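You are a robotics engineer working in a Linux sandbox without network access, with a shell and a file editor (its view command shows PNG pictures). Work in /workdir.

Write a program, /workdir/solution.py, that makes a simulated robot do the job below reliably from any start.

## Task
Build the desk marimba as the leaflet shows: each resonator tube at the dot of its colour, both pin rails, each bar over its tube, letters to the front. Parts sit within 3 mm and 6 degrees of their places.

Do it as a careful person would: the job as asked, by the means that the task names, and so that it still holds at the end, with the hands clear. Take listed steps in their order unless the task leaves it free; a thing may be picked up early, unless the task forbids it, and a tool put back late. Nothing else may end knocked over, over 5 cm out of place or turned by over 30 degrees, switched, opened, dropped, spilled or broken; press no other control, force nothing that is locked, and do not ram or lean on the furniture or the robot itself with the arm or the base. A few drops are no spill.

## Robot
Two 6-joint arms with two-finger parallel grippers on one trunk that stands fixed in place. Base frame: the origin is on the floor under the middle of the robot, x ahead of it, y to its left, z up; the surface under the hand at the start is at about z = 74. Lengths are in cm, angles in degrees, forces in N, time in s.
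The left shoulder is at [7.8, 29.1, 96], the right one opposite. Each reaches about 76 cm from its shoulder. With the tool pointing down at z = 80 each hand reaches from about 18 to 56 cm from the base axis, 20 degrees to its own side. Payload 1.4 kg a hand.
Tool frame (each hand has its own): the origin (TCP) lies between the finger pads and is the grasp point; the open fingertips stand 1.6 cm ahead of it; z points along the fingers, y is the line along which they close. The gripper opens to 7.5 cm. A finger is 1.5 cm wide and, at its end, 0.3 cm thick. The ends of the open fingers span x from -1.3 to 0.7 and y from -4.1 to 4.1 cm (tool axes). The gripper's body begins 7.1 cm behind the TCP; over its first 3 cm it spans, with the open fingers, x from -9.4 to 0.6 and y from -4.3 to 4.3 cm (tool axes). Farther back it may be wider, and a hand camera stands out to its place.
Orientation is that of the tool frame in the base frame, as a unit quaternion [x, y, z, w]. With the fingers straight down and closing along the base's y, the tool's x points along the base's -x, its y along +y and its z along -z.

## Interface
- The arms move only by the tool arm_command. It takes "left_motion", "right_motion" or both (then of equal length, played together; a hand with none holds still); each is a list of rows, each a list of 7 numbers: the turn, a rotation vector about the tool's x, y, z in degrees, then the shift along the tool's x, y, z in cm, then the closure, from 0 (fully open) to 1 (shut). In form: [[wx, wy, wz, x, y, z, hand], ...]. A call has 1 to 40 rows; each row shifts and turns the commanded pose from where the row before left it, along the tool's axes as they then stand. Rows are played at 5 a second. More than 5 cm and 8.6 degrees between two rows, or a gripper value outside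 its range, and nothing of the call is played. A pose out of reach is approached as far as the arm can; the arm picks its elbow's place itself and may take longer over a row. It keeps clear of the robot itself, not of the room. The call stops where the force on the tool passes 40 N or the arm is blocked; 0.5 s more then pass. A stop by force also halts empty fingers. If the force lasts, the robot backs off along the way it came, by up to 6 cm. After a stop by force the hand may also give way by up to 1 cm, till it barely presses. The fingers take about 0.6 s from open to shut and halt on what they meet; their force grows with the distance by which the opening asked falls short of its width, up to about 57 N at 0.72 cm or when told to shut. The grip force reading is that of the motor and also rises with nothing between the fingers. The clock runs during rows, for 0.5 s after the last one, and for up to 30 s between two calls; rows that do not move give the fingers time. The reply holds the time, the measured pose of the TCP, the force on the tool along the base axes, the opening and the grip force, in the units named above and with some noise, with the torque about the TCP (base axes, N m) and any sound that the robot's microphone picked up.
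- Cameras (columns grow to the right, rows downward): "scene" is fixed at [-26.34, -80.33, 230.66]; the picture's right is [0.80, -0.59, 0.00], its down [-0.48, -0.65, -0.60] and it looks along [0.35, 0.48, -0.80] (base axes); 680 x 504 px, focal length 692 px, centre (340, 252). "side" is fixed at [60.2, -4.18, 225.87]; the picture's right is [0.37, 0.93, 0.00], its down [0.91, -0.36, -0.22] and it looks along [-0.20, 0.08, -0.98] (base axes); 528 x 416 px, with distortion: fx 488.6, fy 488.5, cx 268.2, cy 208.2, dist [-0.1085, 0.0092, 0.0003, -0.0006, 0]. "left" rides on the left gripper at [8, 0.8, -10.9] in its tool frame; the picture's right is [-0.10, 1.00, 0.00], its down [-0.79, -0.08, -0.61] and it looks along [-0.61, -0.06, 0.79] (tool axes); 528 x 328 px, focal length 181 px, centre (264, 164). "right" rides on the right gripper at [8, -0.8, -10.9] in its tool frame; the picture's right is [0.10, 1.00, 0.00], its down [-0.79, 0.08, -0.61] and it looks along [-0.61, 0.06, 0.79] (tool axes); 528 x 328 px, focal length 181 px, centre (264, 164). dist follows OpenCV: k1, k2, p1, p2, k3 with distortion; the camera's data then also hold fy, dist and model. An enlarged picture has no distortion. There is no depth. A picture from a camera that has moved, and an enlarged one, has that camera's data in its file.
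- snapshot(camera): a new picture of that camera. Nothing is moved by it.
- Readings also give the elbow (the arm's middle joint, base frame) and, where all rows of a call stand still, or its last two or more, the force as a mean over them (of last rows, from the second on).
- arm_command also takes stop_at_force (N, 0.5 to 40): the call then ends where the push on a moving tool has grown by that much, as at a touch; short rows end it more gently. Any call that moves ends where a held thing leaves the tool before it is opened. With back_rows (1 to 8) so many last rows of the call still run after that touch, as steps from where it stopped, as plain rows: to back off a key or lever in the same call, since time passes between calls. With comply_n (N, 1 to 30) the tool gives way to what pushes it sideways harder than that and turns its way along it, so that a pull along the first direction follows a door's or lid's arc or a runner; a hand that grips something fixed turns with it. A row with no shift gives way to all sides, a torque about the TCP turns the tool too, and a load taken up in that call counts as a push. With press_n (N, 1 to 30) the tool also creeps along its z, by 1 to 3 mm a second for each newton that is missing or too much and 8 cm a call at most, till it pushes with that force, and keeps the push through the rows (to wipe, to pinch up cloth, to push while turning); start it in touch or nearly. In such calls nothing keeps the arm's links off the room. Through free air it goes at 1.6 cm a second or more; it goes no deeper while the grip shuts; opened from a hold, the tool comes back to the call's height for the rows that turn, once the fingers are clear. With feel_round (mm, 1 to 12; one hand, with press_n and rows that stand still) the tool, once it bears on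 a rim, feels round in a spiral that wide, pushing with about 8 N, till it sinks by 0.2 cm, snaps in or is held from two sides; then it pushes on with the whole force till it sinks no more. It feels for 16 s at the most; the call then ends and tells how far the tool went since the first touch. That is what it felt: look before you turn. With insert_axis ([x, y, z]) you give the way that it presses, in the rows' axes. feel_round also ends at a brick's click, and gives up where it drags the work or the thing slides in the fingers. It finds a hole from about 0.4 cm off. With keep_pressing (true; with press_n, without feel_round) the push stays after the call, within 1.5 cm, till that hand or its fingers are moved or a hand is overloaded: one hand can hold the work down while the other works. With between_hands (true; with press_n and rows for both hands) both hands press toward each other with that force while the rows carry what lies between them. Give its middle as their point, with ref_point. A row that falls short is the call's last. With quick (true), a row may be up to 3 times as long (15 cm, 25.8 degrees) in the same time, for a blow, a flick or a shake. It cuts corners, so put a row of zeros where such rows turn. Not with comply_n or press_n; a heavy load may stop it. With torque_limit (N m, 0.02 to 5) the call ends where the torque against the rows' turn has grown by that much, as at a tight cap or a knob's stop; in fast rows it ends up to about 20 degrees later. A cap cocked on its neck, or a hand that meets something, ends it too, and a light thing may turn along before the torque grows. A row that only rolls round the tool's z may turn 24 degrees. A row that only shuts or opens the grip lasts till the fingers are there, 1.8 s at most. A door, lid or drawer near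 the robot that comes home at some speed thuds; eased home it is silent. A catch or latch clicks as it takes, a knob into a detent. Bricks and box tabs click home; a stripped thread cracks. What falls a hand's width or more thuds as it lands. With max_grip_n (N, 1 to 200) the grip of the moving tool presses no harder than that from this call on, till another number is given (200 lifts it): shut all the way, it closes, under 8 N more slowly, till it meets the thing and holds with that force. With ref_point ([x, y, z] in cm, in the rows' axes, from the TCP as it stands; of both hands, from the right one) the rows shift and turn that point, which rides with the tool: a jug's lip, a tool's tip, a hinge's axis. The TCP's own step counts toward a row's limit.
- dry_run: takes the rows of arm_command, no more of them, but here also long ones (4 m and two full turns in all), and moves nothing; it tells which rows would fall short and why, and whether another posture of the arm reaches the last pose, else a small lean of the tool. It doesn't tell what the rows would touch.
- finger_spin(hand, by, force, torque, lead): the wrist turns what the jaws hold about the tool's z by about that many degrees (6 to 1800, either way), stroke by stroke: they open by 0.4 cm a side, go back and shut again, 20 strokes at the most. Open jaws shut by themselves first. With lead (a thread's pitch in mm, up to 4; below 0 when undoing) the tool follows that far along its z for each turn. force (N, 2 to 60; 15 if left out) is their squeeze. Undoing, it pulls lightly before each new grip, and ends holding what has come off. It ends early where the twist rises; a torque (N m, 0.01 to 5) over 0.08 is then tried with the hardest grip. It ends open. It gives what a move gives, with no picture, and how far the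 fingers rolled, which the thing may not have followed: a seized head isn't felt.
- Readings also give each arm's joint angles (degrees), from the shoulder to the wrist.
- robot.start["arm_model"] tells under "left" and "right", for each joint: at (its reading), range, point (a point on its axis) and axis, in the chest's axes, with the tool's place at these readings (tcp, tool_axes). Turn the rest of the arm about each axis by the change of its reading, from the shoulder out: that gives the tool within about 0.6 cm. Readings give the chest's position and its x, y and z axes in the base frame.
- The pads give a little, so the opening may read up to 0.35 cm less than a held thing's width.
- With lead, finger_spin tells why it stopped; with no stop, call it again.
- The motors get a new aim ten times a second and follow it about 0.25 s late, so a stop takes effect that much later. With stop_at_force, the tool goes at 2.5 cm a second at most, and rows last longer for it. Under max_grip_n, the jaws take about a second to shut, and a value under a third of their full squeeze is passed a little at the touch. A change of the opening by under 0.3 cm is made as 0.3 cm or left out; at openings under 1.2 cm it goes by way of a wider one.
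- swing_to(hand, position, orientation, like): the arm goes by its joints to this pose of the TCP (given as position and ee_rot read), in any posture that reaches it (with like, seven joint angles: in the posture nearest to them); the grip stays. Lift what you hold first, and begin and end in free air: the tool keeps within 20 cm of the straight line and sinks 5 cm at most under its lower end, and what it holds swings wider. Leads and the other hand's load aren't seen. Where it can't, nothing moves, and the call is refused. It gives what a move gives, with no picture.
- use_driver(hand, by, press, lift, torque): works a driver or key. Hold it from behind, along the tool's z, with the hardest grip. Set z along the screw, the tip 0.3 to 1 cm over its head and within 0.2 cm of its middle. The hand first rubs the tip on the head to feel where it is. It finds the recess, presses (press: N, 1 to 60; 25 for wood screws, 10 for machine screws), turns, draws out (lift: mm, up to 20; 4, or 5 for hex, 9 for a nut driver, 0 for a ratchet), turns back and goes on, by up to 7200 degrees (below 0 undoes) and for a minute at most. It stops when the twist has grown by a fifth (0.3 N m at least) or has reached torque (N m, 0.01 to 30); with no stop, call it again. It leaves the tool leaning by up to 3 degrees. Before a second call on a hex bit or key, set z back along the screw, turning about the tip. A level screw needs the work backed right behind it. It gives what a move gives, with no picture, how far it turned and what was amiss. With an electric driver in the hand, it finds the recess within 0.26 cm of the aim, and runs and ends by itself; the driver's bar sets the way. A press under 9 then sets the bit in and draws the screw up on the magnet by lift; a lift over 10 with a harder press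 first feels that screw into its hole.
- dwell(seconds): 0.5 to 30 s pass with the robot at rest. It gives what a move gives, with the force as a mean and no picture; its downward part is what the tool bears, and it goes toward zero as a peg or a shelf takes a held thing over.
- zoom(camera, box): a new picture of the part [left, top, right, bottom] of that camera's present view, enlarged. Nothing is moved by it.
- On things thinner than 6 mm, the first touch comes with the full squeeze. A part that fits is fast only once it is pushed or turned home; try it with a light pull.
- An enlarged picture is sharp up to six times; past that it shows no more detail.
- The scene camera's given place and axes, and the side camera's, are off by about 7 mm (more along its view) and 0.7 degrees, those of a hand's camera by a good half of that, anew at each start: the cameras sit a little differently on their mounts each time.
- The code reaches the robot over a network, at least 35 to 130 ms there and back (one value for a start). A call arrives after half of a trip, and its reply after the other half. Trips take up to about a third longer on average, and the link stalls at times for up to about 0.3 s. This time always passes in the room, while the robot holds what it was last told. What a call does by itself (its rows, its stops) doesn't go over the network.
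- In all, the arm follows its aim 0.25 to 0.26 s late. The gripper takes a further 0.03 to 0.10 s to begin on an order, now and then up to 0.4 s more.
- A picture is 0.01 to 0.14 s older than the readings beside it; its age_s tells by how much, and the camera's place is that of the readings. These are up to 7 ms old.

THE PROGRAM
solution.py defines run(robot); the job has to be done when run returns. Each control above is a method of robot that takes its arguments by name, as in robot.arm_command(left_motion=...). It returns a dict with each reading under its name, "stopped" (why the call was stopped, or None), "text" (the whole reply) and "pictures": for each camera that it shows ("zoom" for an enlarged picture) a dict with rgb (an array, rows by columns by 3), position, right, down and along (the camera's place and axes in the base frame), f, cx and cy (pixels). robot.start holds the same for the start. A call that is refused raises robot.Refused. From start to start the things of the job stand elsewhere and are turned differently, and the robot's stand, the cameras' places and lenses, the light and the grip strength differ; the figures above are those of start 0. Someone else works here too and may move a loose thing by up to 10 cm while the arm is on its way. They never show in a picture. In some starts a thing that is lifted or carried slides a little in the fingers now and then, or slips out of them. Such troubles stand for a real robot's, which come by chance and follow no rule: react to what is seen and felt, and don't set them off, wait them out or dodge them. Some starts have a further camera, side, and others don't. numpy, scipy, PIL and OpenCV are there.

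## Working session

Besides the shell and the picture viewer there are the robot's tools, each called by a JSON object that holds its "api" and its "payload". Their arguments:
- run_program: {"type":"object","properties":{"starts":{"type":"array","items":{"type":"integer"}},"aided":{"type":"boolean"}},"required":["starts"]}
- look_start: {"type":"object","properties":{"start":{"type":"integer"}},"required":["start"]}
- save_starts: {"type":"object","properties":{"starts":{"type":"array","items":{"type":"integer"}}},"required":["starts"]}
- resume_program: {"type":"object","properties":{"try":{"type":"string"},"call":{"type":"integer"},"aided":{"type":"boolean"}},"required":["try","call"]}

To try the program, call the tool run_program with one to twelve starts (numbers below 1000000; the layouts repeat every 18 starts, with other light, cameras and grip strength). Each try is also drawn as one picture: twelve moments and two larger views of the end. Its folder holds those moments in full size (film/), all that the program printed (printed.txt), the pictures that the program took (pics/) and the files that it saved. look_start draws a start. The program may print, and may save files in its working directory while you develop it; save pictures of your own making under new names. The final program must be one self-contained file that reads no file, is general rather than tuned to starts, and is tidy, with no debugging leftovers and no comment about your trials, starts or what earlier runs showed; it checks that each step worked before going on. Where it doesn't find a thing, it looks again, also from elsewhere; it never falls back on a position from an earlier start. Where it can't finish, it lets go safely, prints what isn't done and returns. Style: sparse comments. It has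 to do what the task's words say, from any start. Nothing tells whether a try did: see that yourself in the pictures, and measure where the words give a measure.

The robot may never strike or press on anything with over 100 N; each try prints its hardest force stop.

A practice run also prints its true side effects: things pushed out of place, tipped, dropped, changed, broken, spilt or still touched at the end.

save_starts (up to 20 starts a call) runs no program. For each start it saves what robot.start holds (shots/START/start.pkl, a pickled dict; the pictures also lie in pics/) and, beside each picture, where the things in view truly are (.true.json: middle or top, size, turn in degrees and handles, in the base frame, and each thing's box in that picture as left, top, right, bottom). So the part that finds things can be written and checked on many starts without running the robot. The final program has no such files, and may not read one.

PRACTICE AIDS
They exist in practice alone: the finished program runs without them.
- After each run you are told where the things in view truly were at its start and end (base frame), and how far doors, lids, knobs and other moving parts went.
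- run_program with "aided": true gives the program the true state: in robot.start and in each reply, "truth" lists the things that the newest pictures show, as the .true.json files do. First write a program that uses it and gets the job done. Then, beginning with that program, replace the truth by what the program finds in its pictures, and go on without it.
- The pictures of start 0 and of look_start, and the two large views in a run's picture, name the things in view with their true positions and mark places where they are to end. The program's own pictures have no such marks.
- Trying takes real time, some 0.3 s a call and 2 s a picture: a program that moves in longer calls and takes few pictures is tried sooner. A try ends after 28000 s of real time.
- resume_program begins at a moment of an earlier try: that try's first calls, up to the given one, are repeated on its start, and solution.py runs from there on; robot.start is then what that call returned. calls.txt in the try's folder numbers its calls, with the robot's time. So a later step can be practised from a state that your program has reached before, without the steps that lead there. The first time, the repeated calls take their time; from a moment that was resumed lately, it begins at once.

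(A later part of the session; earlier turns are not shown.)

View /tmp/m0.png

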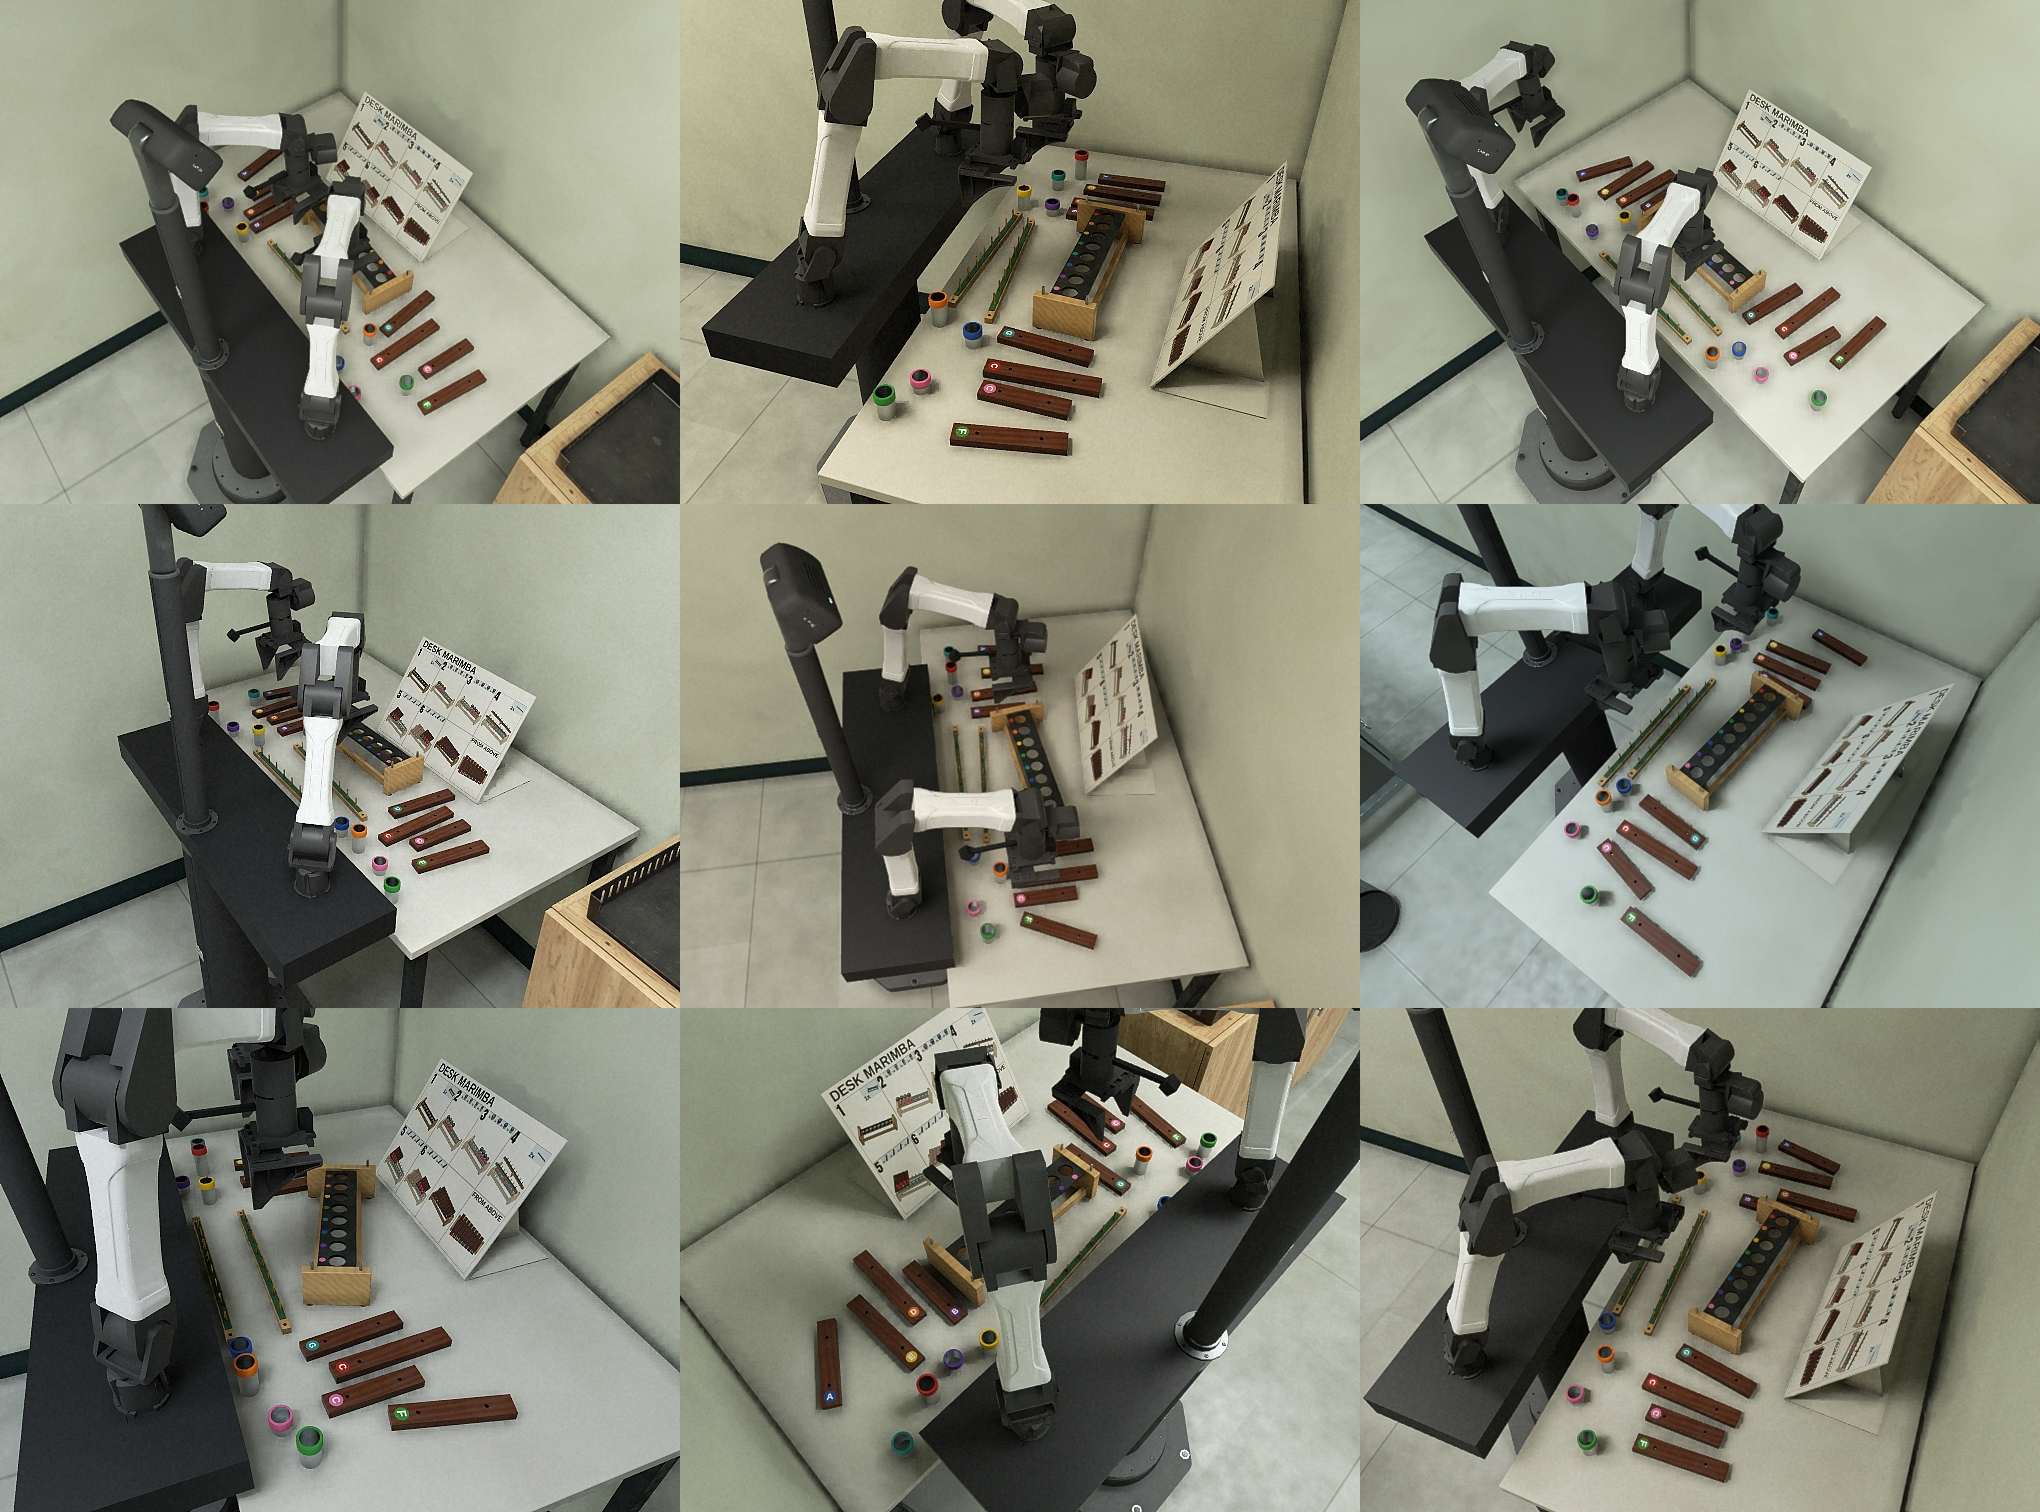

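View /tmp/m1.png

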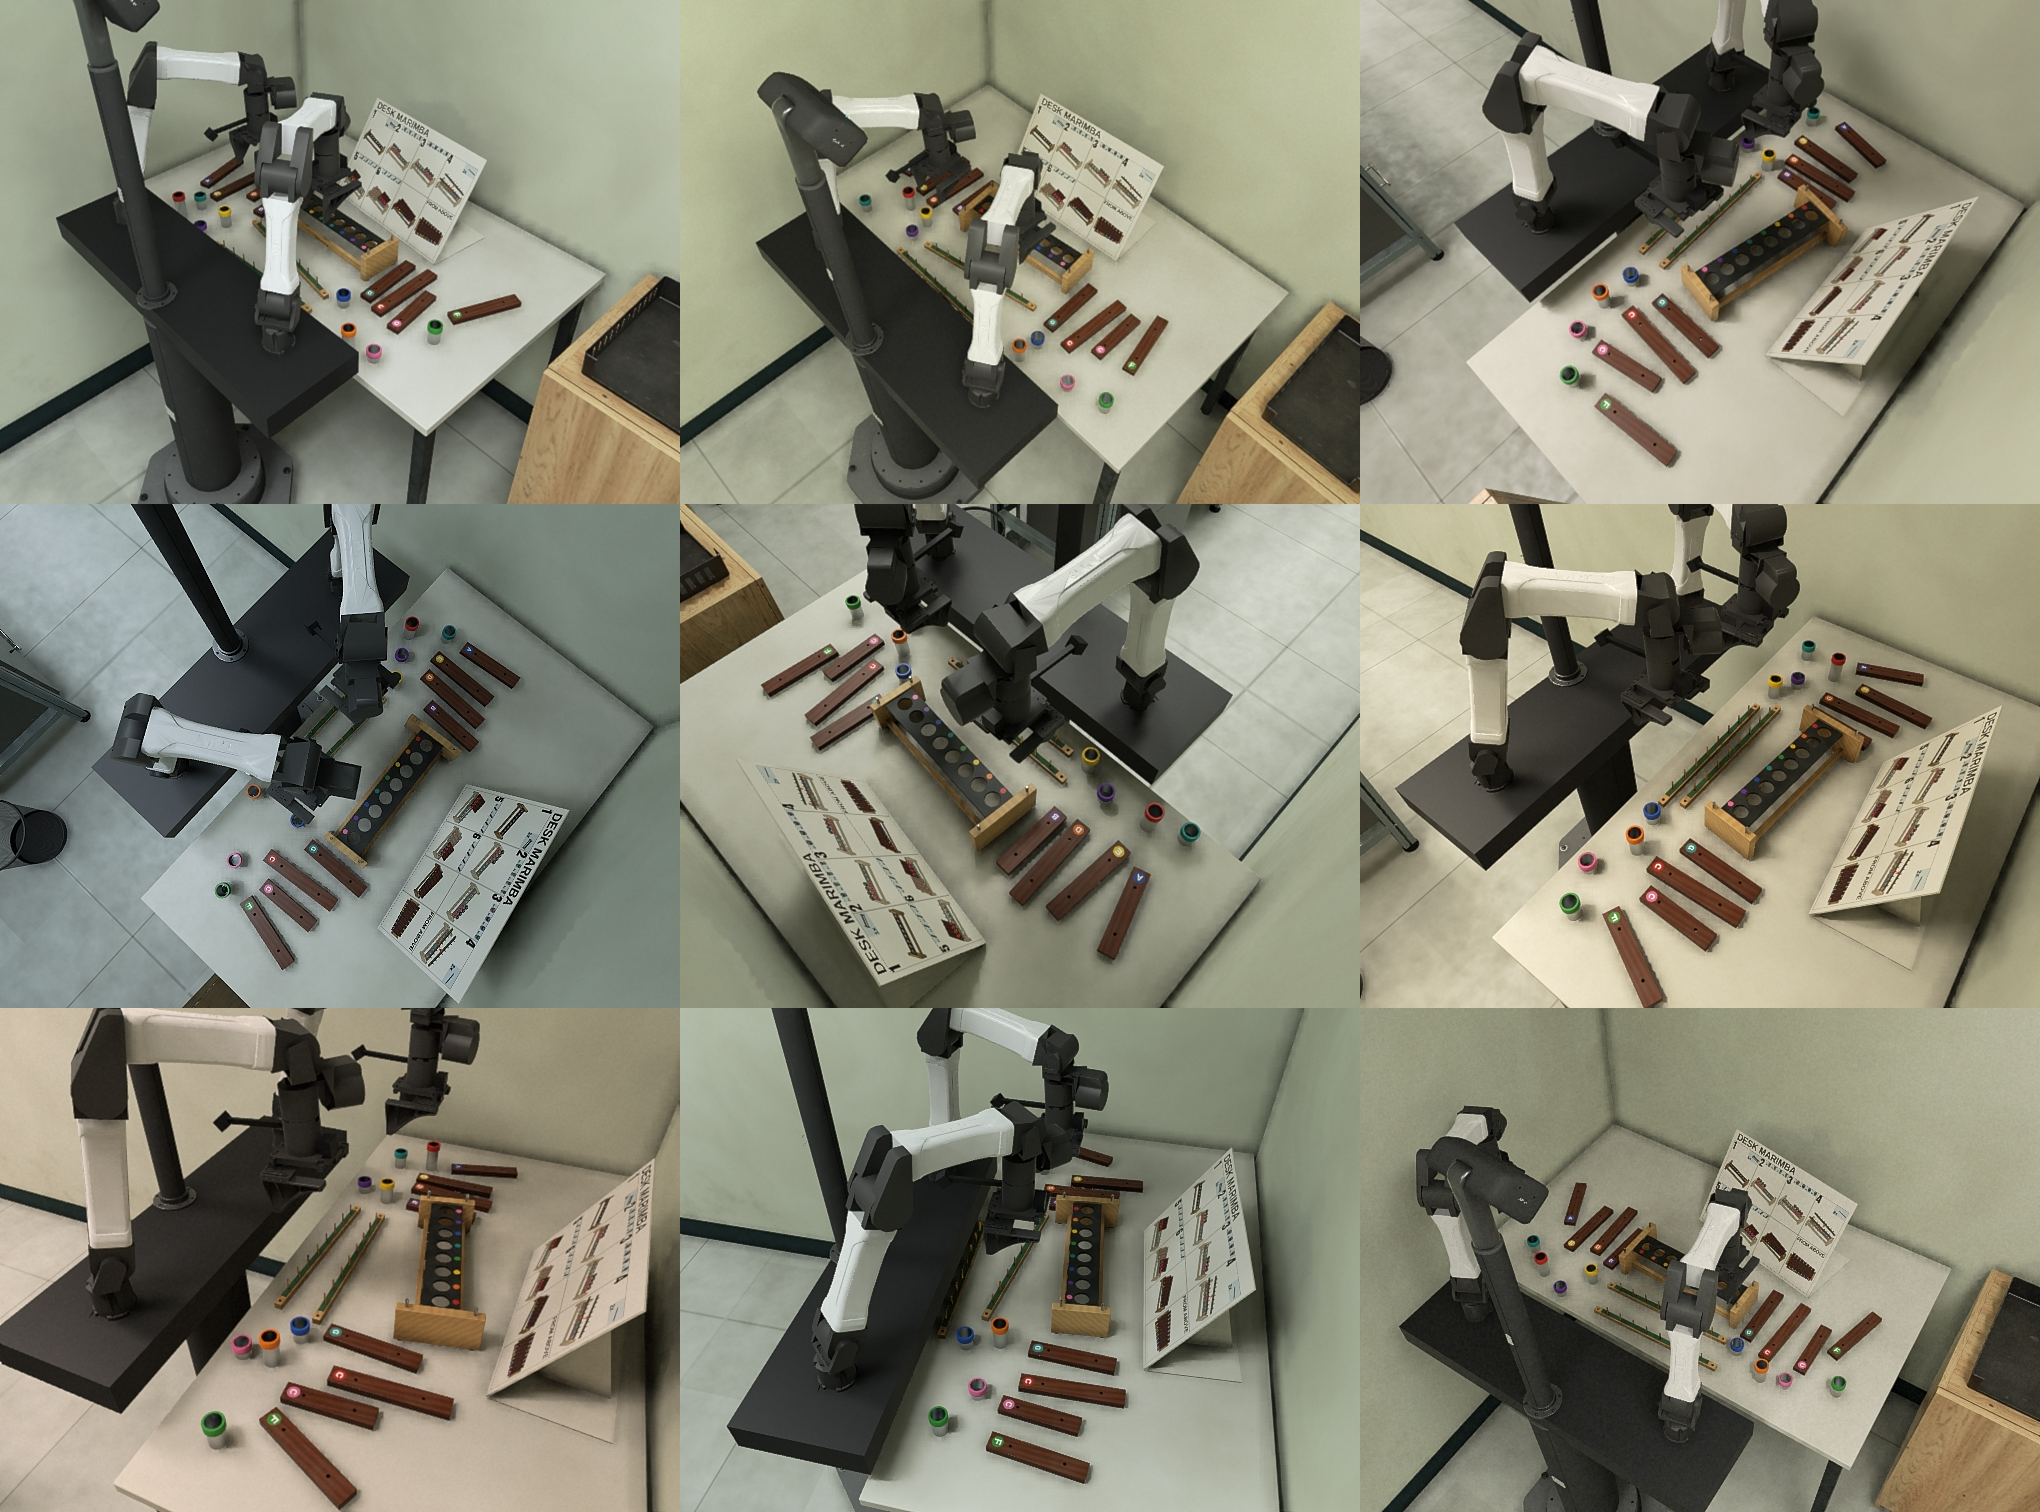

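```bash
cd /workdir; cat > /tmp/tab.py <<'E'
import json,glob,pickle,sys
for s in map(int,sys.argv[1:]):
    T={}
    for f in glob.glob(f'shots/{s}/pics/*.true.json'):
        for t in json.load(open(f))['things']:
            T[(t['name'],tuple(t['centre']))]=t
    d=pickle.load(open(f'shots/{s}/start.pkl','rb'))
    print('==',s,list(d['pictures']),d['pictures']['scene']['position'],d['pictures']['scene']['f'],'dist' in d['pictures']['scene'],d['pictures']['left']['f'],d['pictures']['left']['rgb'].shape,'dist' in d['pictures']['left'],d['left_position'],d['right_position'],d['chest position'])
    L=sorted(T.values(),key=lambda t:(t['name'],-t['size'][2],-t['size'][1]))
    for n in sorted(set(t['name'] for t in L)):
        print('  ',n[:8],' '.join(f"({t['centre'][0]:.0f},{t['centre'][1]:.0f}"+(f",{t['yaw']:.0f})" if 'tube' not in n else ')') for t in L if t['name']==n), [t['foot_top_z'][0] for t in L if t['name']==n][0])
E
python3 /tmp/tab.py $(seq 0 17)
cat > solution.py <<'E'
import numpy as np
def run(robot):
    robot.zoom(camera='scene', box=[370,40,570,280])
    robot.zoom(camera='scene', box=[400,60,500,170])
    robot.zoom(camera='scene', box=[470,100,570,210])
    robot.zoom(camera='scene', box=[375,120,475,230])
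    robot.zoom(camera='scene', box=[430,170,530,280])
    robot.zoom(camera='scene', box=[285,215,395,305])
    robot.zoom(camera='scene', box=[285,145,395,235])
    robot.zoom(camera='scene', box=[205,270,315,395])
    robot.zoom(camera='scene', box=[255,385,345,470])
    robot.zoom(camera='scene', box=[380,360,530,450])
E
```

```text
== 0 ['scene', 'right', 'left', 'side'] [-26.34 -80.33 230.66] 692.4 False 181.3 (328, 528, 3) False [28.92, 16.75, 99.12] [27.06, -4.9, 99.11] [0.0, -0.0, 96.0]
   marimba  (45,10,86) 74.0
   resonato (18,46) (32,-14) (24,34) (31,-31) (22,53) (21,-16) (26,46) (20,-25) 74.0
   tone bar (39,-21,-90) (38,40,-89) (43,46,-88) (40,-38,-97) (45,-14,-84) (43,56,-77) (35,35,-90) 74.0
== 1 ['scene', 'right', 'left', 'side'] [  67.87 -109.72  159.39] 692.4 False 181.3 (328, 528, 3) False [31.17, 12.24, 99.06] [26.6, -7.01, 99.02] [-0.01, -0.01, 96.0]
   marimba  (47,5,-93) 74.0
   resonato (35,48) (23,-18) (25,28) (24,-42) (31,41) (31,-21) (33,28) (27,-35) 74.0
   tone bar (46,-26,-86) (46,34,-89) (47,41,-90) (45,-41,-79) (44,-18,-95) (48,48,-87) (44,28,-90) 74.0
== 2 ['scene', 'right', 'left', 'side'] [-25.86 -85.69 231.16] 692.4 False 181.3 (328, 528, 3) False [27.68, 43.51, 98.89] [29.99, -14.67, 99.07] [0.01, 0.02, 96.01]
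   marimba  (47,-5,-90) 74.0
   resonato (31,32) (28,-30) (38,18) (39,-55) (30,37) (35,-33) (30,22) (34,-41) 74.0
   tone bar (56,-36,-93) (52,25,-94) (49,32,-90) (60,-51,-89) (52,-28,-98) (47,40,-109) (54,19,-90) 74.0
== 3 ['scene', 'right', 'left', 'side'] [ -43.1  -113.07  179.8 ] 692.4 False 181.3 (328, 528, 3) False [31.49, 31.79, 99.04] [27.31, -1.11, 99.1] [0.0, 0.01, 95.99]
   marimba  (50,16,-88) 74.0
   resonato (23,53) (27,-15) (29,37) (24,-32) (38,58) (27,-8) (25,45) (27,-24) 74.0
   tone bar (44,-16,-90) (47,45,-92) (44,52,-87) (43,-29,-100) (50,-10,-96) (51,59,-98) (44,38,-90) 74.0
== 4 ['scene', 'right', 'left', 'side'] [ 22.3  -94.51 233.69] 692.4 False 181.3 (328, 528, 3) False [33.45, 21.01, 99.04] [30.88, -30.1, 98.98] [0.0, -0.0, 96.0]
   marimba  (42,9,-82) 74.0
   resonato (23,46) (29,-21) (18,35) (24,-36) (23,55) (23,-15) (24,39) (22,-28) 74.0
   tone bar (43,-22,-90) (38,39,-86) (41,47,-92) (41,-36,-117) (45,-15,-89) (40,56,-97) (35,32,-90) 74.0
== 5 ['scene', 'right', 'left', 'side'] [ 75.88 -42.53 174.76] 455.2 False 181.3 (328, 528, 3) False [34.93, 26.36, 99.02] [26.97, -4.98, 99.02] [-0.0, 0.0, 96.01]
   marimba  (48,11,-96) 74.0
   resonato (31,46) (33,-20) (30,33) (44,-38) (34,55) (34,-14) (31,39) (30,-30) 74.0
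   tone bar (49,-22,-88) (47,40,-88) (48,47,-86) (61,-37,-92) (48,-15,86) (56,57,-97) (50,34,-94) 74.0
== 6 ['scene', 'right', 'left', 'side'] [ 13.83 -76.73 141.55] 534.6 False 181.3 (328, 528, 3) False [30.05, 14.49, 102.91] [26.35, -7.87, 99.1] [0.01, -0.01, 96.0]
   marimba  (45,5,-112) 74.0
   resonato (23,42) (19,-25) (23,29) (25,-39) (24,51) (20,-19) (18,36) (22,-33) 74.0
   tone bar (42,-26,-88) (41,34,-89) (41,41,-97) (46,-40,-104) (38,-20,-86) (44,52,-96) (41,28,-91) 74.0
== 7 ['scene', 'right', 'left', 'side'] [ -9.62  45.6  170.88] 542.3 False 181.3 (328, 528, 3) False [31.23, 12.2, 99.03] [29.78, -15.27, 99.02] [0.0, -0.02, 96.01]
   marimba  (38,1,-90) 74.0
   resonato (23,37) (30,-30) (22,24) (22,-44) (19,46) (18,-24) (25,30) (21,-38) 74.0
   tone bar (48,-30,-95) (46,29,-91) (39,35,-88) (37,-44,-99) (37,-23,-89) (41,46,-122) (39,23,-91) 74.0
== 8 ['scene', 'right', 'left', 'side'] [ 68.81 -68.56 195.28] 655.5 False 181.3 (328, 528, 3) False [29.56, 26.47, 99.01] [27.2, -1.78, 99.09] [-0.0, -0.01, 96.01]
   marimba  (47,16,-98) 74.0
   resonato (35,58) (27,-16) (25,38) (31,-33) (28,56) (23,-7) (32,48) (24,-25) 74.0
   tone bar (46,-16,-92) (54,44,-89) (46,52,-87) (48,-28,-87) (48,-8,-100) (48,60,-103) (44,38,-90) 74.0
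== 9 ['scene', 'right', 'left', 'side'] [ -51.59 -110.89  192.9 ] 692.4 False 181.3 (328, 528, 3) False [31.37, 11.83, 99.04] [30.62, -13.43, 99.06] [0.0, -0.01, 96.01]
   marimba  (48,-2,-91) 74.0
   resonato (24,36) (23,-33) (30,24) (39,-45) (30,36) (32,-22) (23,25) (25,-40) 74.0
   tone bar (46,-30,-91) (52,30,-83) (44,36,-89) (55,-47,-113) (46,-24,-87) (45,46,-76) (47,22,-84) 74.0
== 10 ['scene', 'right', 'left', 'side'] [-36.25 -83.16 228.24] 692.4 False 181.3 (328, 528, 3) False [29.65, 15.67, 99.01] [31.23, -11.79, 99.08] [-0.0, -0.01, 96.01]
   marimba  (49,-0,-84) 74.0
   resonato (34,34) (23,-24) (34,26) (28,-48) (25,42) (29,-25) (28,25) (26,-38) 74.0
   tone bar (43,-31,-94) (49,30,-91) (49,36,-89) (48,-44,-79) (43,-23,-89) (50,46,-80) (50,23,-89) 74.0
== 11 ['scene', 'right', 'left', 'side'] [ 71.16 -49.12 172.76] 471.9 False 181.3 (328, 528, 3) False [30.08, 15.01, 99.09] [30.13, -14.65, 99.12] [-0.0, -0.0, 95.99]
   marimba  (44,1,-102) 74.0
   resonato (20,36) (26,-31) (28,24) (34,-47) (26,46) (26,-24) (20,26) (27,-40) 74.0
   tone bar (41,-30,-94) (40,30,-88) (38,37,-94) (50,-45,-84) (42,-23,-92) (42,48,-105) (40,25,-90) 74.0
== 12 ['scene', 'right', 'left', 'side'] [ 46.25 -17.52 189.05] 450.2 False 181.3 (328, 528, 3) False [26.09, 8.01, 99.06] [30.46, -13.71, 99.04] [-0.0, 0.0, 95.99]
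   marimba  (48,-1,-87) 74.0
   resonato (24,36) (23,-23) (30,23) (33,-44) (32,42) (35,-21) (27,30) (30,-38) 74.0
   tone bar (46,-31,-85) (44,30,-93) (43,36,-91) (48,-45,-103) (50,-23,-89) (46,44,-86) (49,24,-93) 74.0
== 13 ['scene', 'right', 'left', 'side'] [ 66.9   57.39 173.67] 530.8 False 181.3 (328, 528, 3) False [31.12, 24.57, 99.01] [26.85, -5.87, 99.0] [0.02, 0.01, 96.0]
   marimba  (40,10,-94) 74.0
   resonato (21,47) (27,-21) (20,30) (28,-38) (18,54) (32,-14) (22,38) (20,-26) 74.0
   tone bar (44,-21,-85) (40,39,-88) (38,46,-94) (48,-34,-94) (48,-14,-94) (37,55,-73) (40,34,-90) 74.0
== 14 ['scene', 'right', 'left', 'side'] [ 75.59 -55.08 167.39] 527.5 False 181.3 (328, 528, 3) False [29.74, 15.12, 102.95] [26.81, -6.25, 99.04] [-0.0, 0.01, 96.02]
   marimba  (49,9,-97) 74.0
   resonato (42,48) (34,-21) (32,33) (33,-38) (32,51) (32,-14) (35,40) (29,-30) 74.0
   tone bar (48,-22,-87) (53,39,-90) (58,47,-93) (47,-38,-115) (50,-15,-92) (53,57,-70) (51,32,-96) 74.0
== 15 ['scene', 'right', 'left', 'side'] [ 64.45 -73.13 147.37] 536.7 False 181.3 (328, 528, 3) False [34.11, 25.95, 99.12] [26.49, -7.66, 99.1] [0.0, -0.01, 96.0]
   marimba  (50,10,102) 74.0
   resonato (37,53) (29,-22) (31,34) (29,-39) (29,51) (32,-15) (24,36) (24,-22) 74.0
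   tone bar (50,-21,-86) (45,40,-94) (45,46,-89) (43,-36,-114) (44,-13,-92) (50,56,-75) (44,34,-90) 74.0
== 16 ['scene', 'right', 'left', 'side'] [ 51.14 -86.41 178.47] 629.7 False 181.3 (328, 528, 3) False [30.89, 24.62, 99.0] [27.34, -1.46, 99.08] [0.01, -0.0, 96.01]
   marimba  (43,16,-84) 74.0
   resonato (27,52) (30,-8) (20,37) (24,-30) (22,59) (23,-10) (23,45) (28,-21) 74.0
   tone bar (46,-16,-88) (39,44,-88) (45,50,-85) (42,-32,-97) (45,-9,-92) (36,63,-107) (40,38,-90) 74.0
== 17 ['scene', 'right', 'left', 'side'] [-50.08 -70.19 227.15] 692.4 False 181.3 (328, 528, 3) False [27.55, 43.35, 98.69] [32.47, -22.54, 101.62] [-0.02, 0.01, 95.99]
   marimba  (49,-5,-92) 74.0
   resonato (30,32) (33,-36) (36,18) (40,-54) (36,40) (37,-27) (28,23) (35,-42) 74.0
   tone bar (49,-35,-96) (53,24,-88) (50,31,-92) (57,-52,-106) (50,-28,-91) (56,41,-64) (50,17,-93) 74.0
```

{"api": "run_program", "payload": {"starts": [6]}}

```text
start 6: the program ran to its end; ended at 0 s after 10 calls; force stops 0; side effects: none; picture: runs/002_start6/film.png
truly, at the start (base frame, cm): marimba frame middle [44.9, 4.6, 78.9], turned -112.0 degrees; resonator tube middle [23.4, 42.2, 77.7], turned -99.0 degrees; tone bar middle [42.4, -26.5, 74.7], turned -88.0 degrees; resonator tube middle [19.4, -24.8, 77.2], turned -99.0 degrees; tone bar middle [41.0, 34.1, 74.7], turned -89.0 degrees; resonator tube middle [22.7, 29.3, 76.8], turned -73.0 degrees; tone bar middle [40.7, 41.4, 74.7], turned -97.0 degrees; resonator tube middle [24.6, -39.0, 76.6], turned -92.0 degrees; tone bar middle [46.0, -39.5, 74.7], turned -104.0 degrees; resonator tube middle [24.0, 50.9, 76.3], turned -54.0 degrees; tone bar middle [37.9, -20.5, 74.7], turned -86.0 degrees; resonator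 tube middle [19.6, -19.1, 76.0], turned -104.0 degrees; tone bar middle [43.8, 52.0, 74.7], turned -96.0 degrees; resonator tube middle [17.8, 35.5, 75.7], turned -99.0 degrees; tone bar middle [40.8, 28.1, 74.7], turned -91.0 degrees; resonator tube middle [22.2, -33.0, 75.6], turned -86.0 degrees
truly, at the end (base frame, cm): marimba frame middle [44.9, 4.6, 78.9], turned -112.0 degrees; resonator tube middle [23.4, 42.2, 77.7], turned -99.0 degrees; tone bar middle [42.4, -26.5, 74.7], turned -88.0 degrees; resonator tube middle [19.4, -24.8, 77.2], turned -99.0 degrees; tone bar middle [41.0, 34.1, 74.7], turned -89.0 degrees; resonator tube middle [22.7, 29.3, 76.8], turned -73.0 degrees; tone bar middle [40.7, 41.4, 74.7], turned -97.0 degrees; resonator tube middle [24.6, -39.0, 76.6], turned -92.0 degrees; tone bar middle [46.0, -39.5, 74.7], turned -104.0 degrees; resonator tube middle [24.0, 50.9, 76.3], turned -54.0 degrees; tone bar middle [37.9, -20.5, 74.7], turned -86.0 degrees; resonator tube middle [19.6, -19.1, 76.0], turned -104.0 degrees; tone bar middle [43.8, 52.0, 74.7], turned -96.0 degrees; resonator tube middle [17.8, 35.5, 75.7], turned -99.0 degrees; tone bar middle [40.8, 28.1, 74.7], turned -91.0 degrees; resonator tube middle [22.2, -33.0, 75.6], turned -86.0 degrees
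```

```bash
cd /workdir; ls runs/002_start6 runs/002_start6/*/; cat runs/002_start6/calls.txt; cat runs/002_start6/pics/001*.json; python3 -c "
from PIL import Image
import glob
for f in sorted(glob.glob('runs/002_start6/pics/*.png')): print(f, Image.open(f).size)"
```

```text
runs/002_start6:
calls.txt
film
film.png
pics
printed.txt
solution.py

runs/002_start6/film/:
00_0s.png
01_0s.png
02_0s.png
03_0s.png
04_0s.png
05_0s.png
06_0s.png
07_0s.png
08_0s.png
09_0s.png
10_0s.png
11_0s.png

runs/002_start6/pics/:
000_left.json
000_left.png
000_right.json
000_right.png
000_scene.json
000_scene.png
000_side.json
000_side.png
001_zoom.json
001_zoom.png
002_zoom.json
002_zoom.png
003_zoom.json
003_zoom.png
004_zoom.json
004_zoom.png
005_zoom.json
005_zoom.png
006_zoom.json
006_zoom.png
007_zoom.json
007_zoom.png
008_zoom.json
008_zoom.png
009_zoom.json
009_zoom.png
010_zoom.json
010_zoom.png
1 0.0 s zoom
2 0.1 s zoom
3 0.1 s zoom
4 0.2 s zoom
5 0.2 s zoom
6 0.3 s zoom
7 0.3 s zoom
8 0.4 s zoom
9 0.4 s zoom
10 0.5 s zoom
{"position": [13.83, -76.73, 141.55], "right": [0.9353, -0.3538, 0.0], "down": [-0.221, -0.5844, -0.7808], "along": [0.2762, 0.7303, -0.6248], "f": 1122.6, "cx": 67.0, "cy": 445.2, "age_s": 0.041}runs/002_start6/pics/000_left.png (528, 328)
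runs/002_start6/pics/000_right.png (528, 328)
runs/002_start6/pics/000_scene.png (680, 504)
runs/002_start6/pics/000_side.png (528, 416)
runs/002_start6/pics/001_zoom.png (680, 504)
runs/002_start6/pics/002_zoom.png (680, 504)
runs/002_start6/pics/003_zoom.png (680, 504)
runs/002_start6/pics/004_zoom.png (680, 504)
runs/002_start6/pics/005_zoom.png (680, 504)
runs/002_start6/pics/006_zoom.png (680, 504)
runs/002_start6/pics/007_zoom.png (680, 504)
runs/002_start6/pics/008_zoom.png (680, 504)
runs/002_start6/pics/009_zoom.png (680, 504)
runs/002_start6/pics/010_zoom.png (680, 504)
```

```bash
cd /workdir; mkdir -p dev; cat > dev/mont.py <<'E'
import sys
from PIL import Image, ImageDraw
# usage: mont.py out cols scale files...
out,cols,sc=sys.argv[1],int(sys.argv[2]),float(sys.argv[3]); fs=sys.argv[4:]
ims=[Image.open(f).convert('RGB') for f in fs]
ims=[i.resize((int(i.width*sc),int(i.height*sc)),Image.LANCZOS) if sc!=1 else i for i in ims]
w=max(i.width for i in ims);h=max(i.height for i in ims)
W=Image.new('RGB',(w*cols,h*((len(ims)+cols-1)//cols)))
for k,i in enumerate(ims):
    ImageDraw.Draw(i).text((3,3),'/'.join(fs[k].split('/')[-3::2]),fill=(255,255,0))
    W.paste(i,(w*(k%cols),h*(k//cols)))
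W.save(out)
E
P=runs/002_start6/pics; python3 dev/mont.py /tmp/a.png 2 1 $P/00[2-5]_zoom.png;  python3 dev/mont.py /tmp/b.png 3 1 $P/001_zoom.png $P/00[6-9]_zoom.png $P/010_zoom.png
```

```text
(no output)
```

View /tmp/a.png

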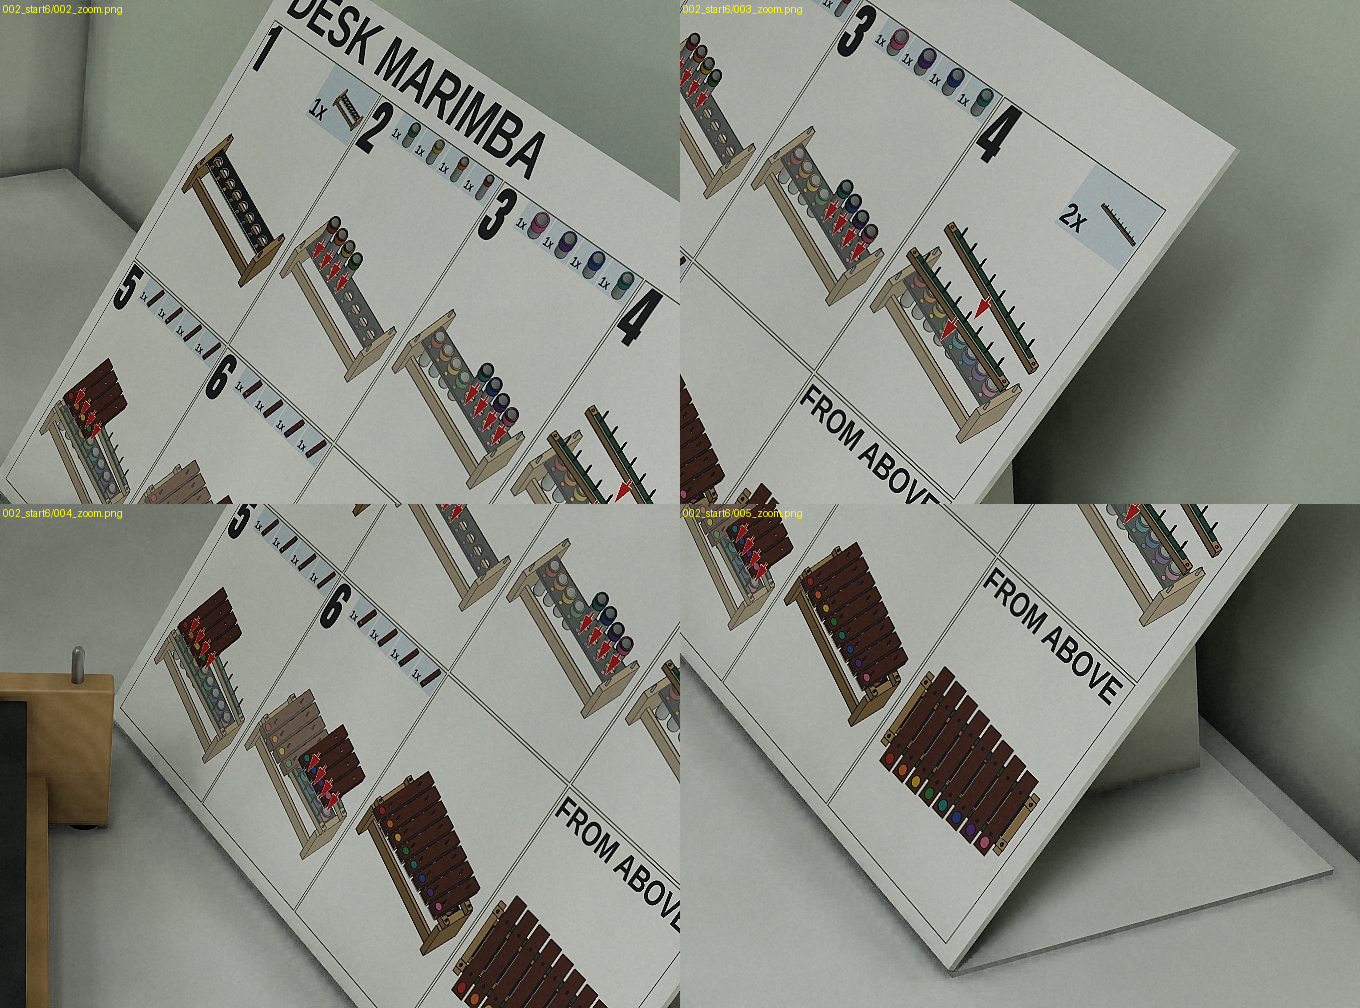

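View /tmp/b.png

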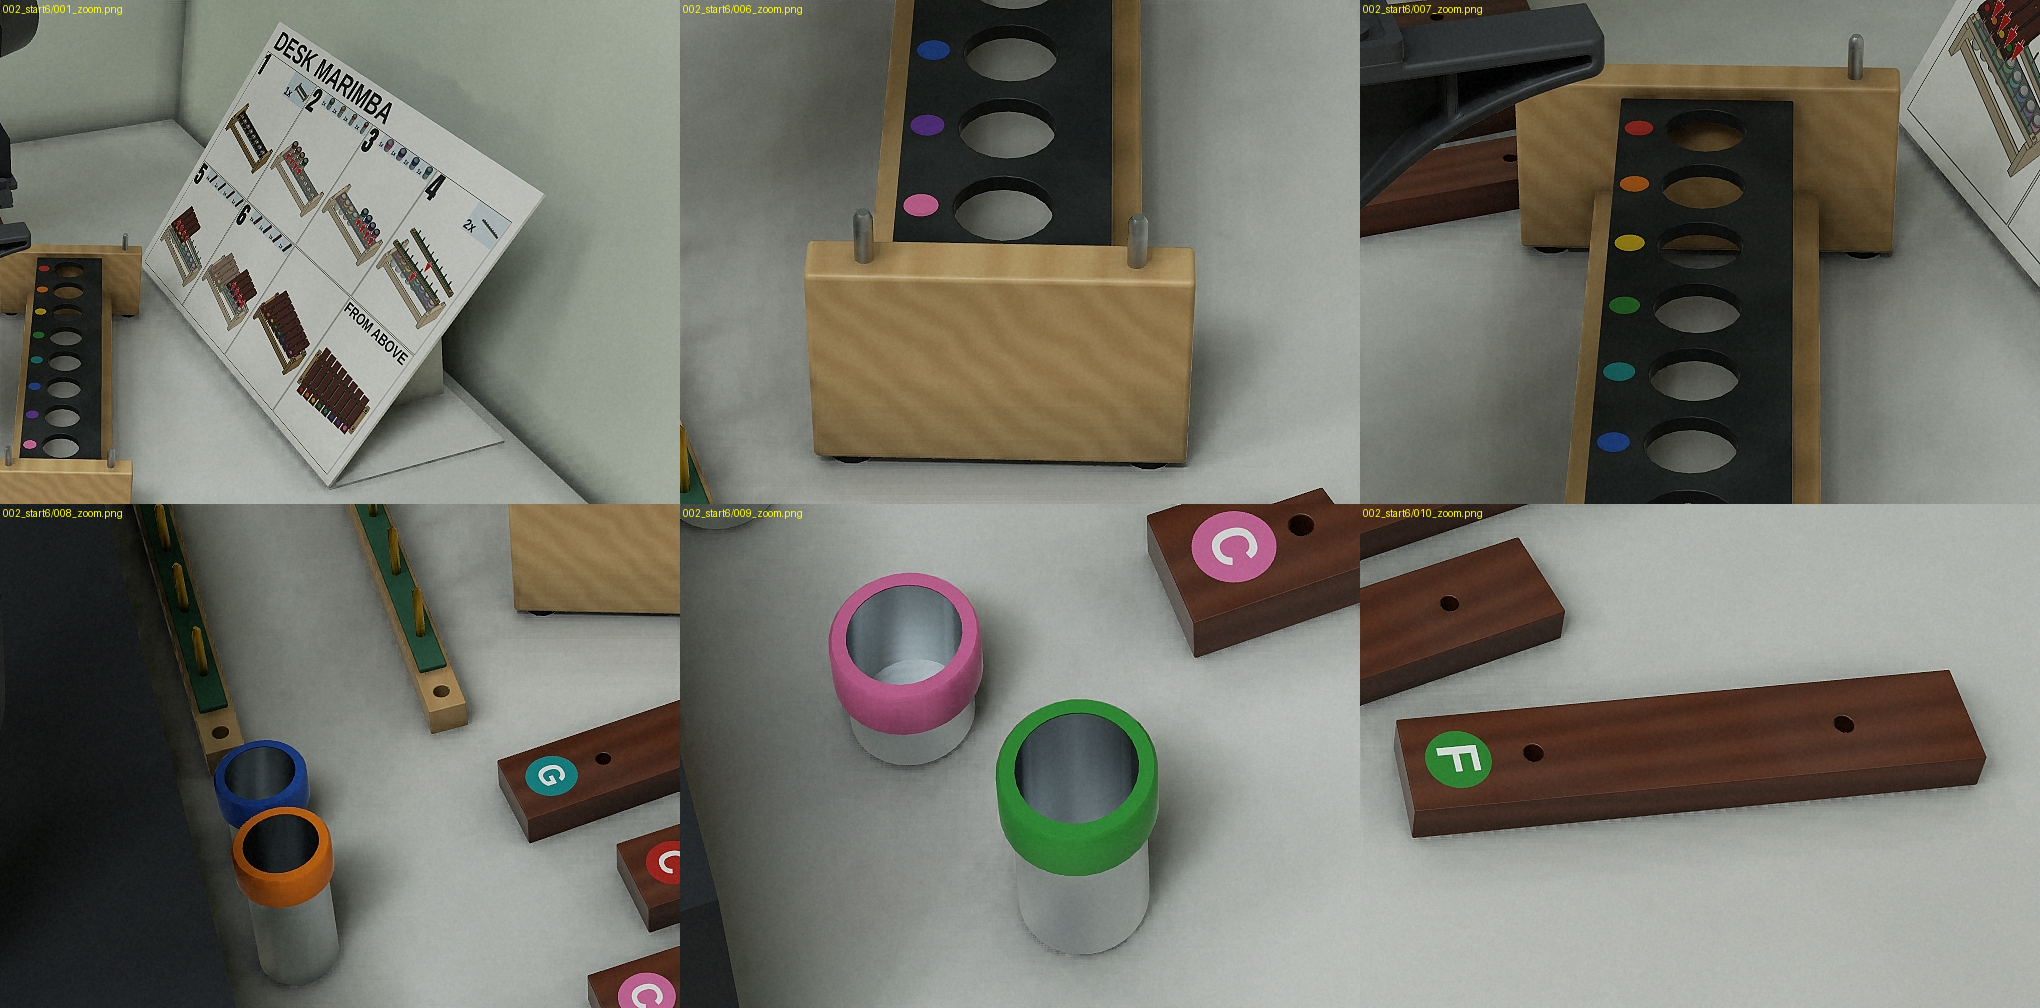

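View /workdir/runs/002_start6/film.png

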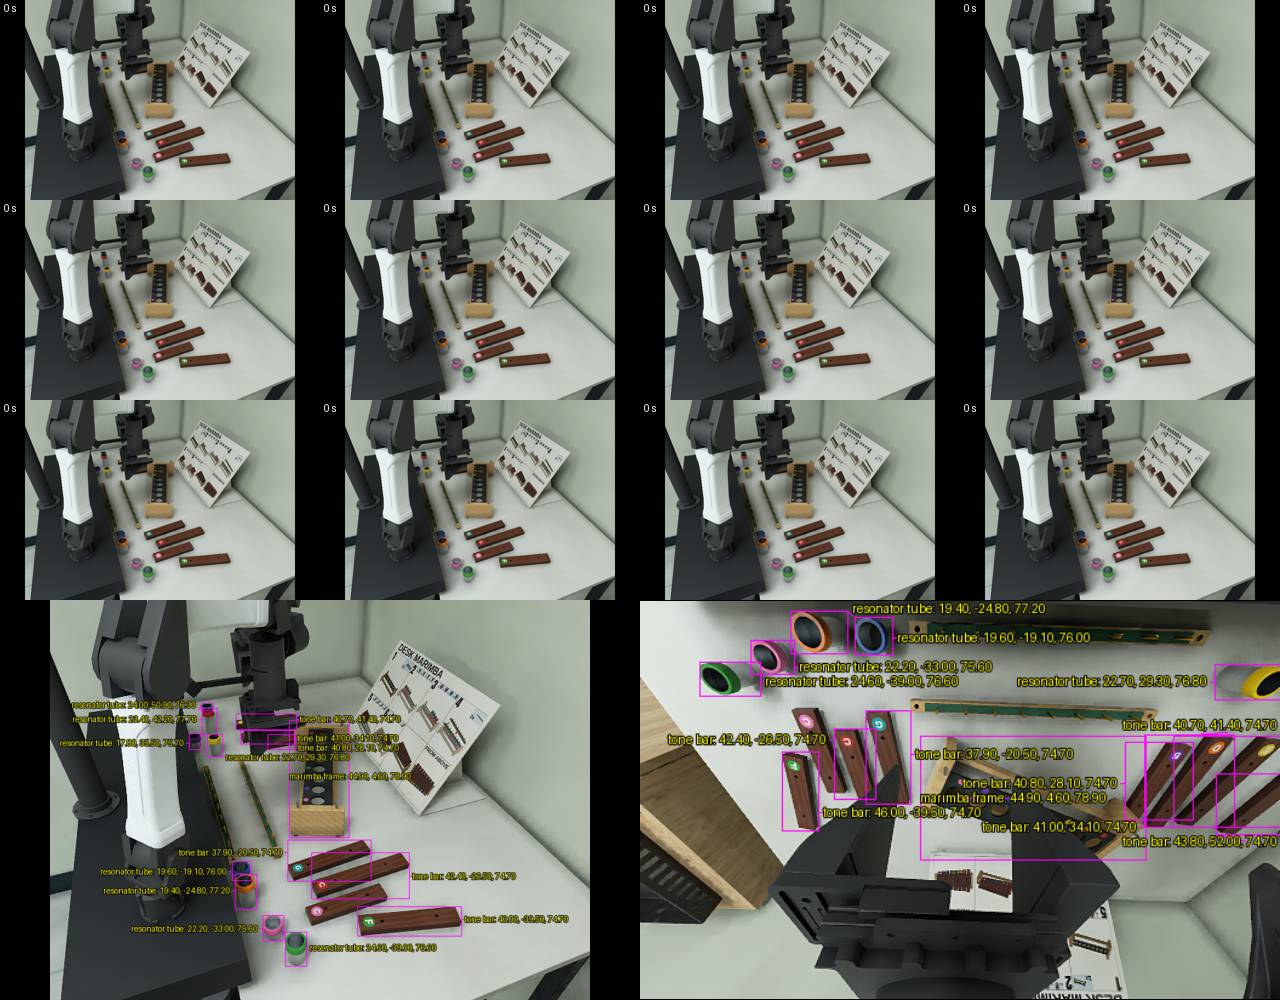

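```bash
cd /workdir; cat > solution.py <<'E'
import numpy as np, time, os, sys
from scipy.spatial.transform import Rotation as Ro
def run(robot):
    print(os.getcwd(), sys.version, os.cpu_count(), [a for a in dir(robot) if not a.startswith('_')])
    def go(rows, **k):
        t=time.time()
        r=robot.arm_command(right_motion=rows, **k)
        R=Ro.from_quat(r['right_ee_rot'])*Ro.from_quat([0,1,0,0]).inv()
        print(np.round(np.sum(rows,0)[:6],2),len(rows),'->',r['clock'],r['right_position'],np.round(R.as_rotvec(degrees=True),1),r['right_ft_force'],r['right_joint angles'],r['stopped'],list(r['pictures']),round(time.time()-t,2))
        return r
    Z=[0,0,0,0,0,0,0]
    r=go([Z]); print(r['text'])
    go([Z]*3)
    go([[0,0,0,-2,0,0,0]]*4)
    go([Z]*3)
    go([Z]*3)
    for i in range(8): go([[0,0,0,-.1,0,0,0]])
    for i in range(14): go([[0,0,0,.1,0,0,0]])
    for i in range(8): go([[0,0,0,0,.1,0,0]])
    for i in range(14): go([[0,0,0,0,-.1,0,0]])
    for i in range(8): go([[0,0,0,0,0,.2,0]])
    for i in range(12): go([[0,0,0,0,0,-.2,0]])
    t=time.time(); r=robot.snapshot(camera='right'); print(time.time()-t, r['text'], list(r))
    t=time.time(); r=robot.zoom(camera='right',box=[132,82,396,246]); print(time.time()-t, r['text'], {k:v for k,v in r['pictures']['zoom'].items() if k!='rgb'}, r['pictures']['zoom']['rgb'].shape)
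    r=robot.dry_run(right_motion=[[0,0,0,-30,0,0,0]]); print(r)
E
```

```text
(no output)
```

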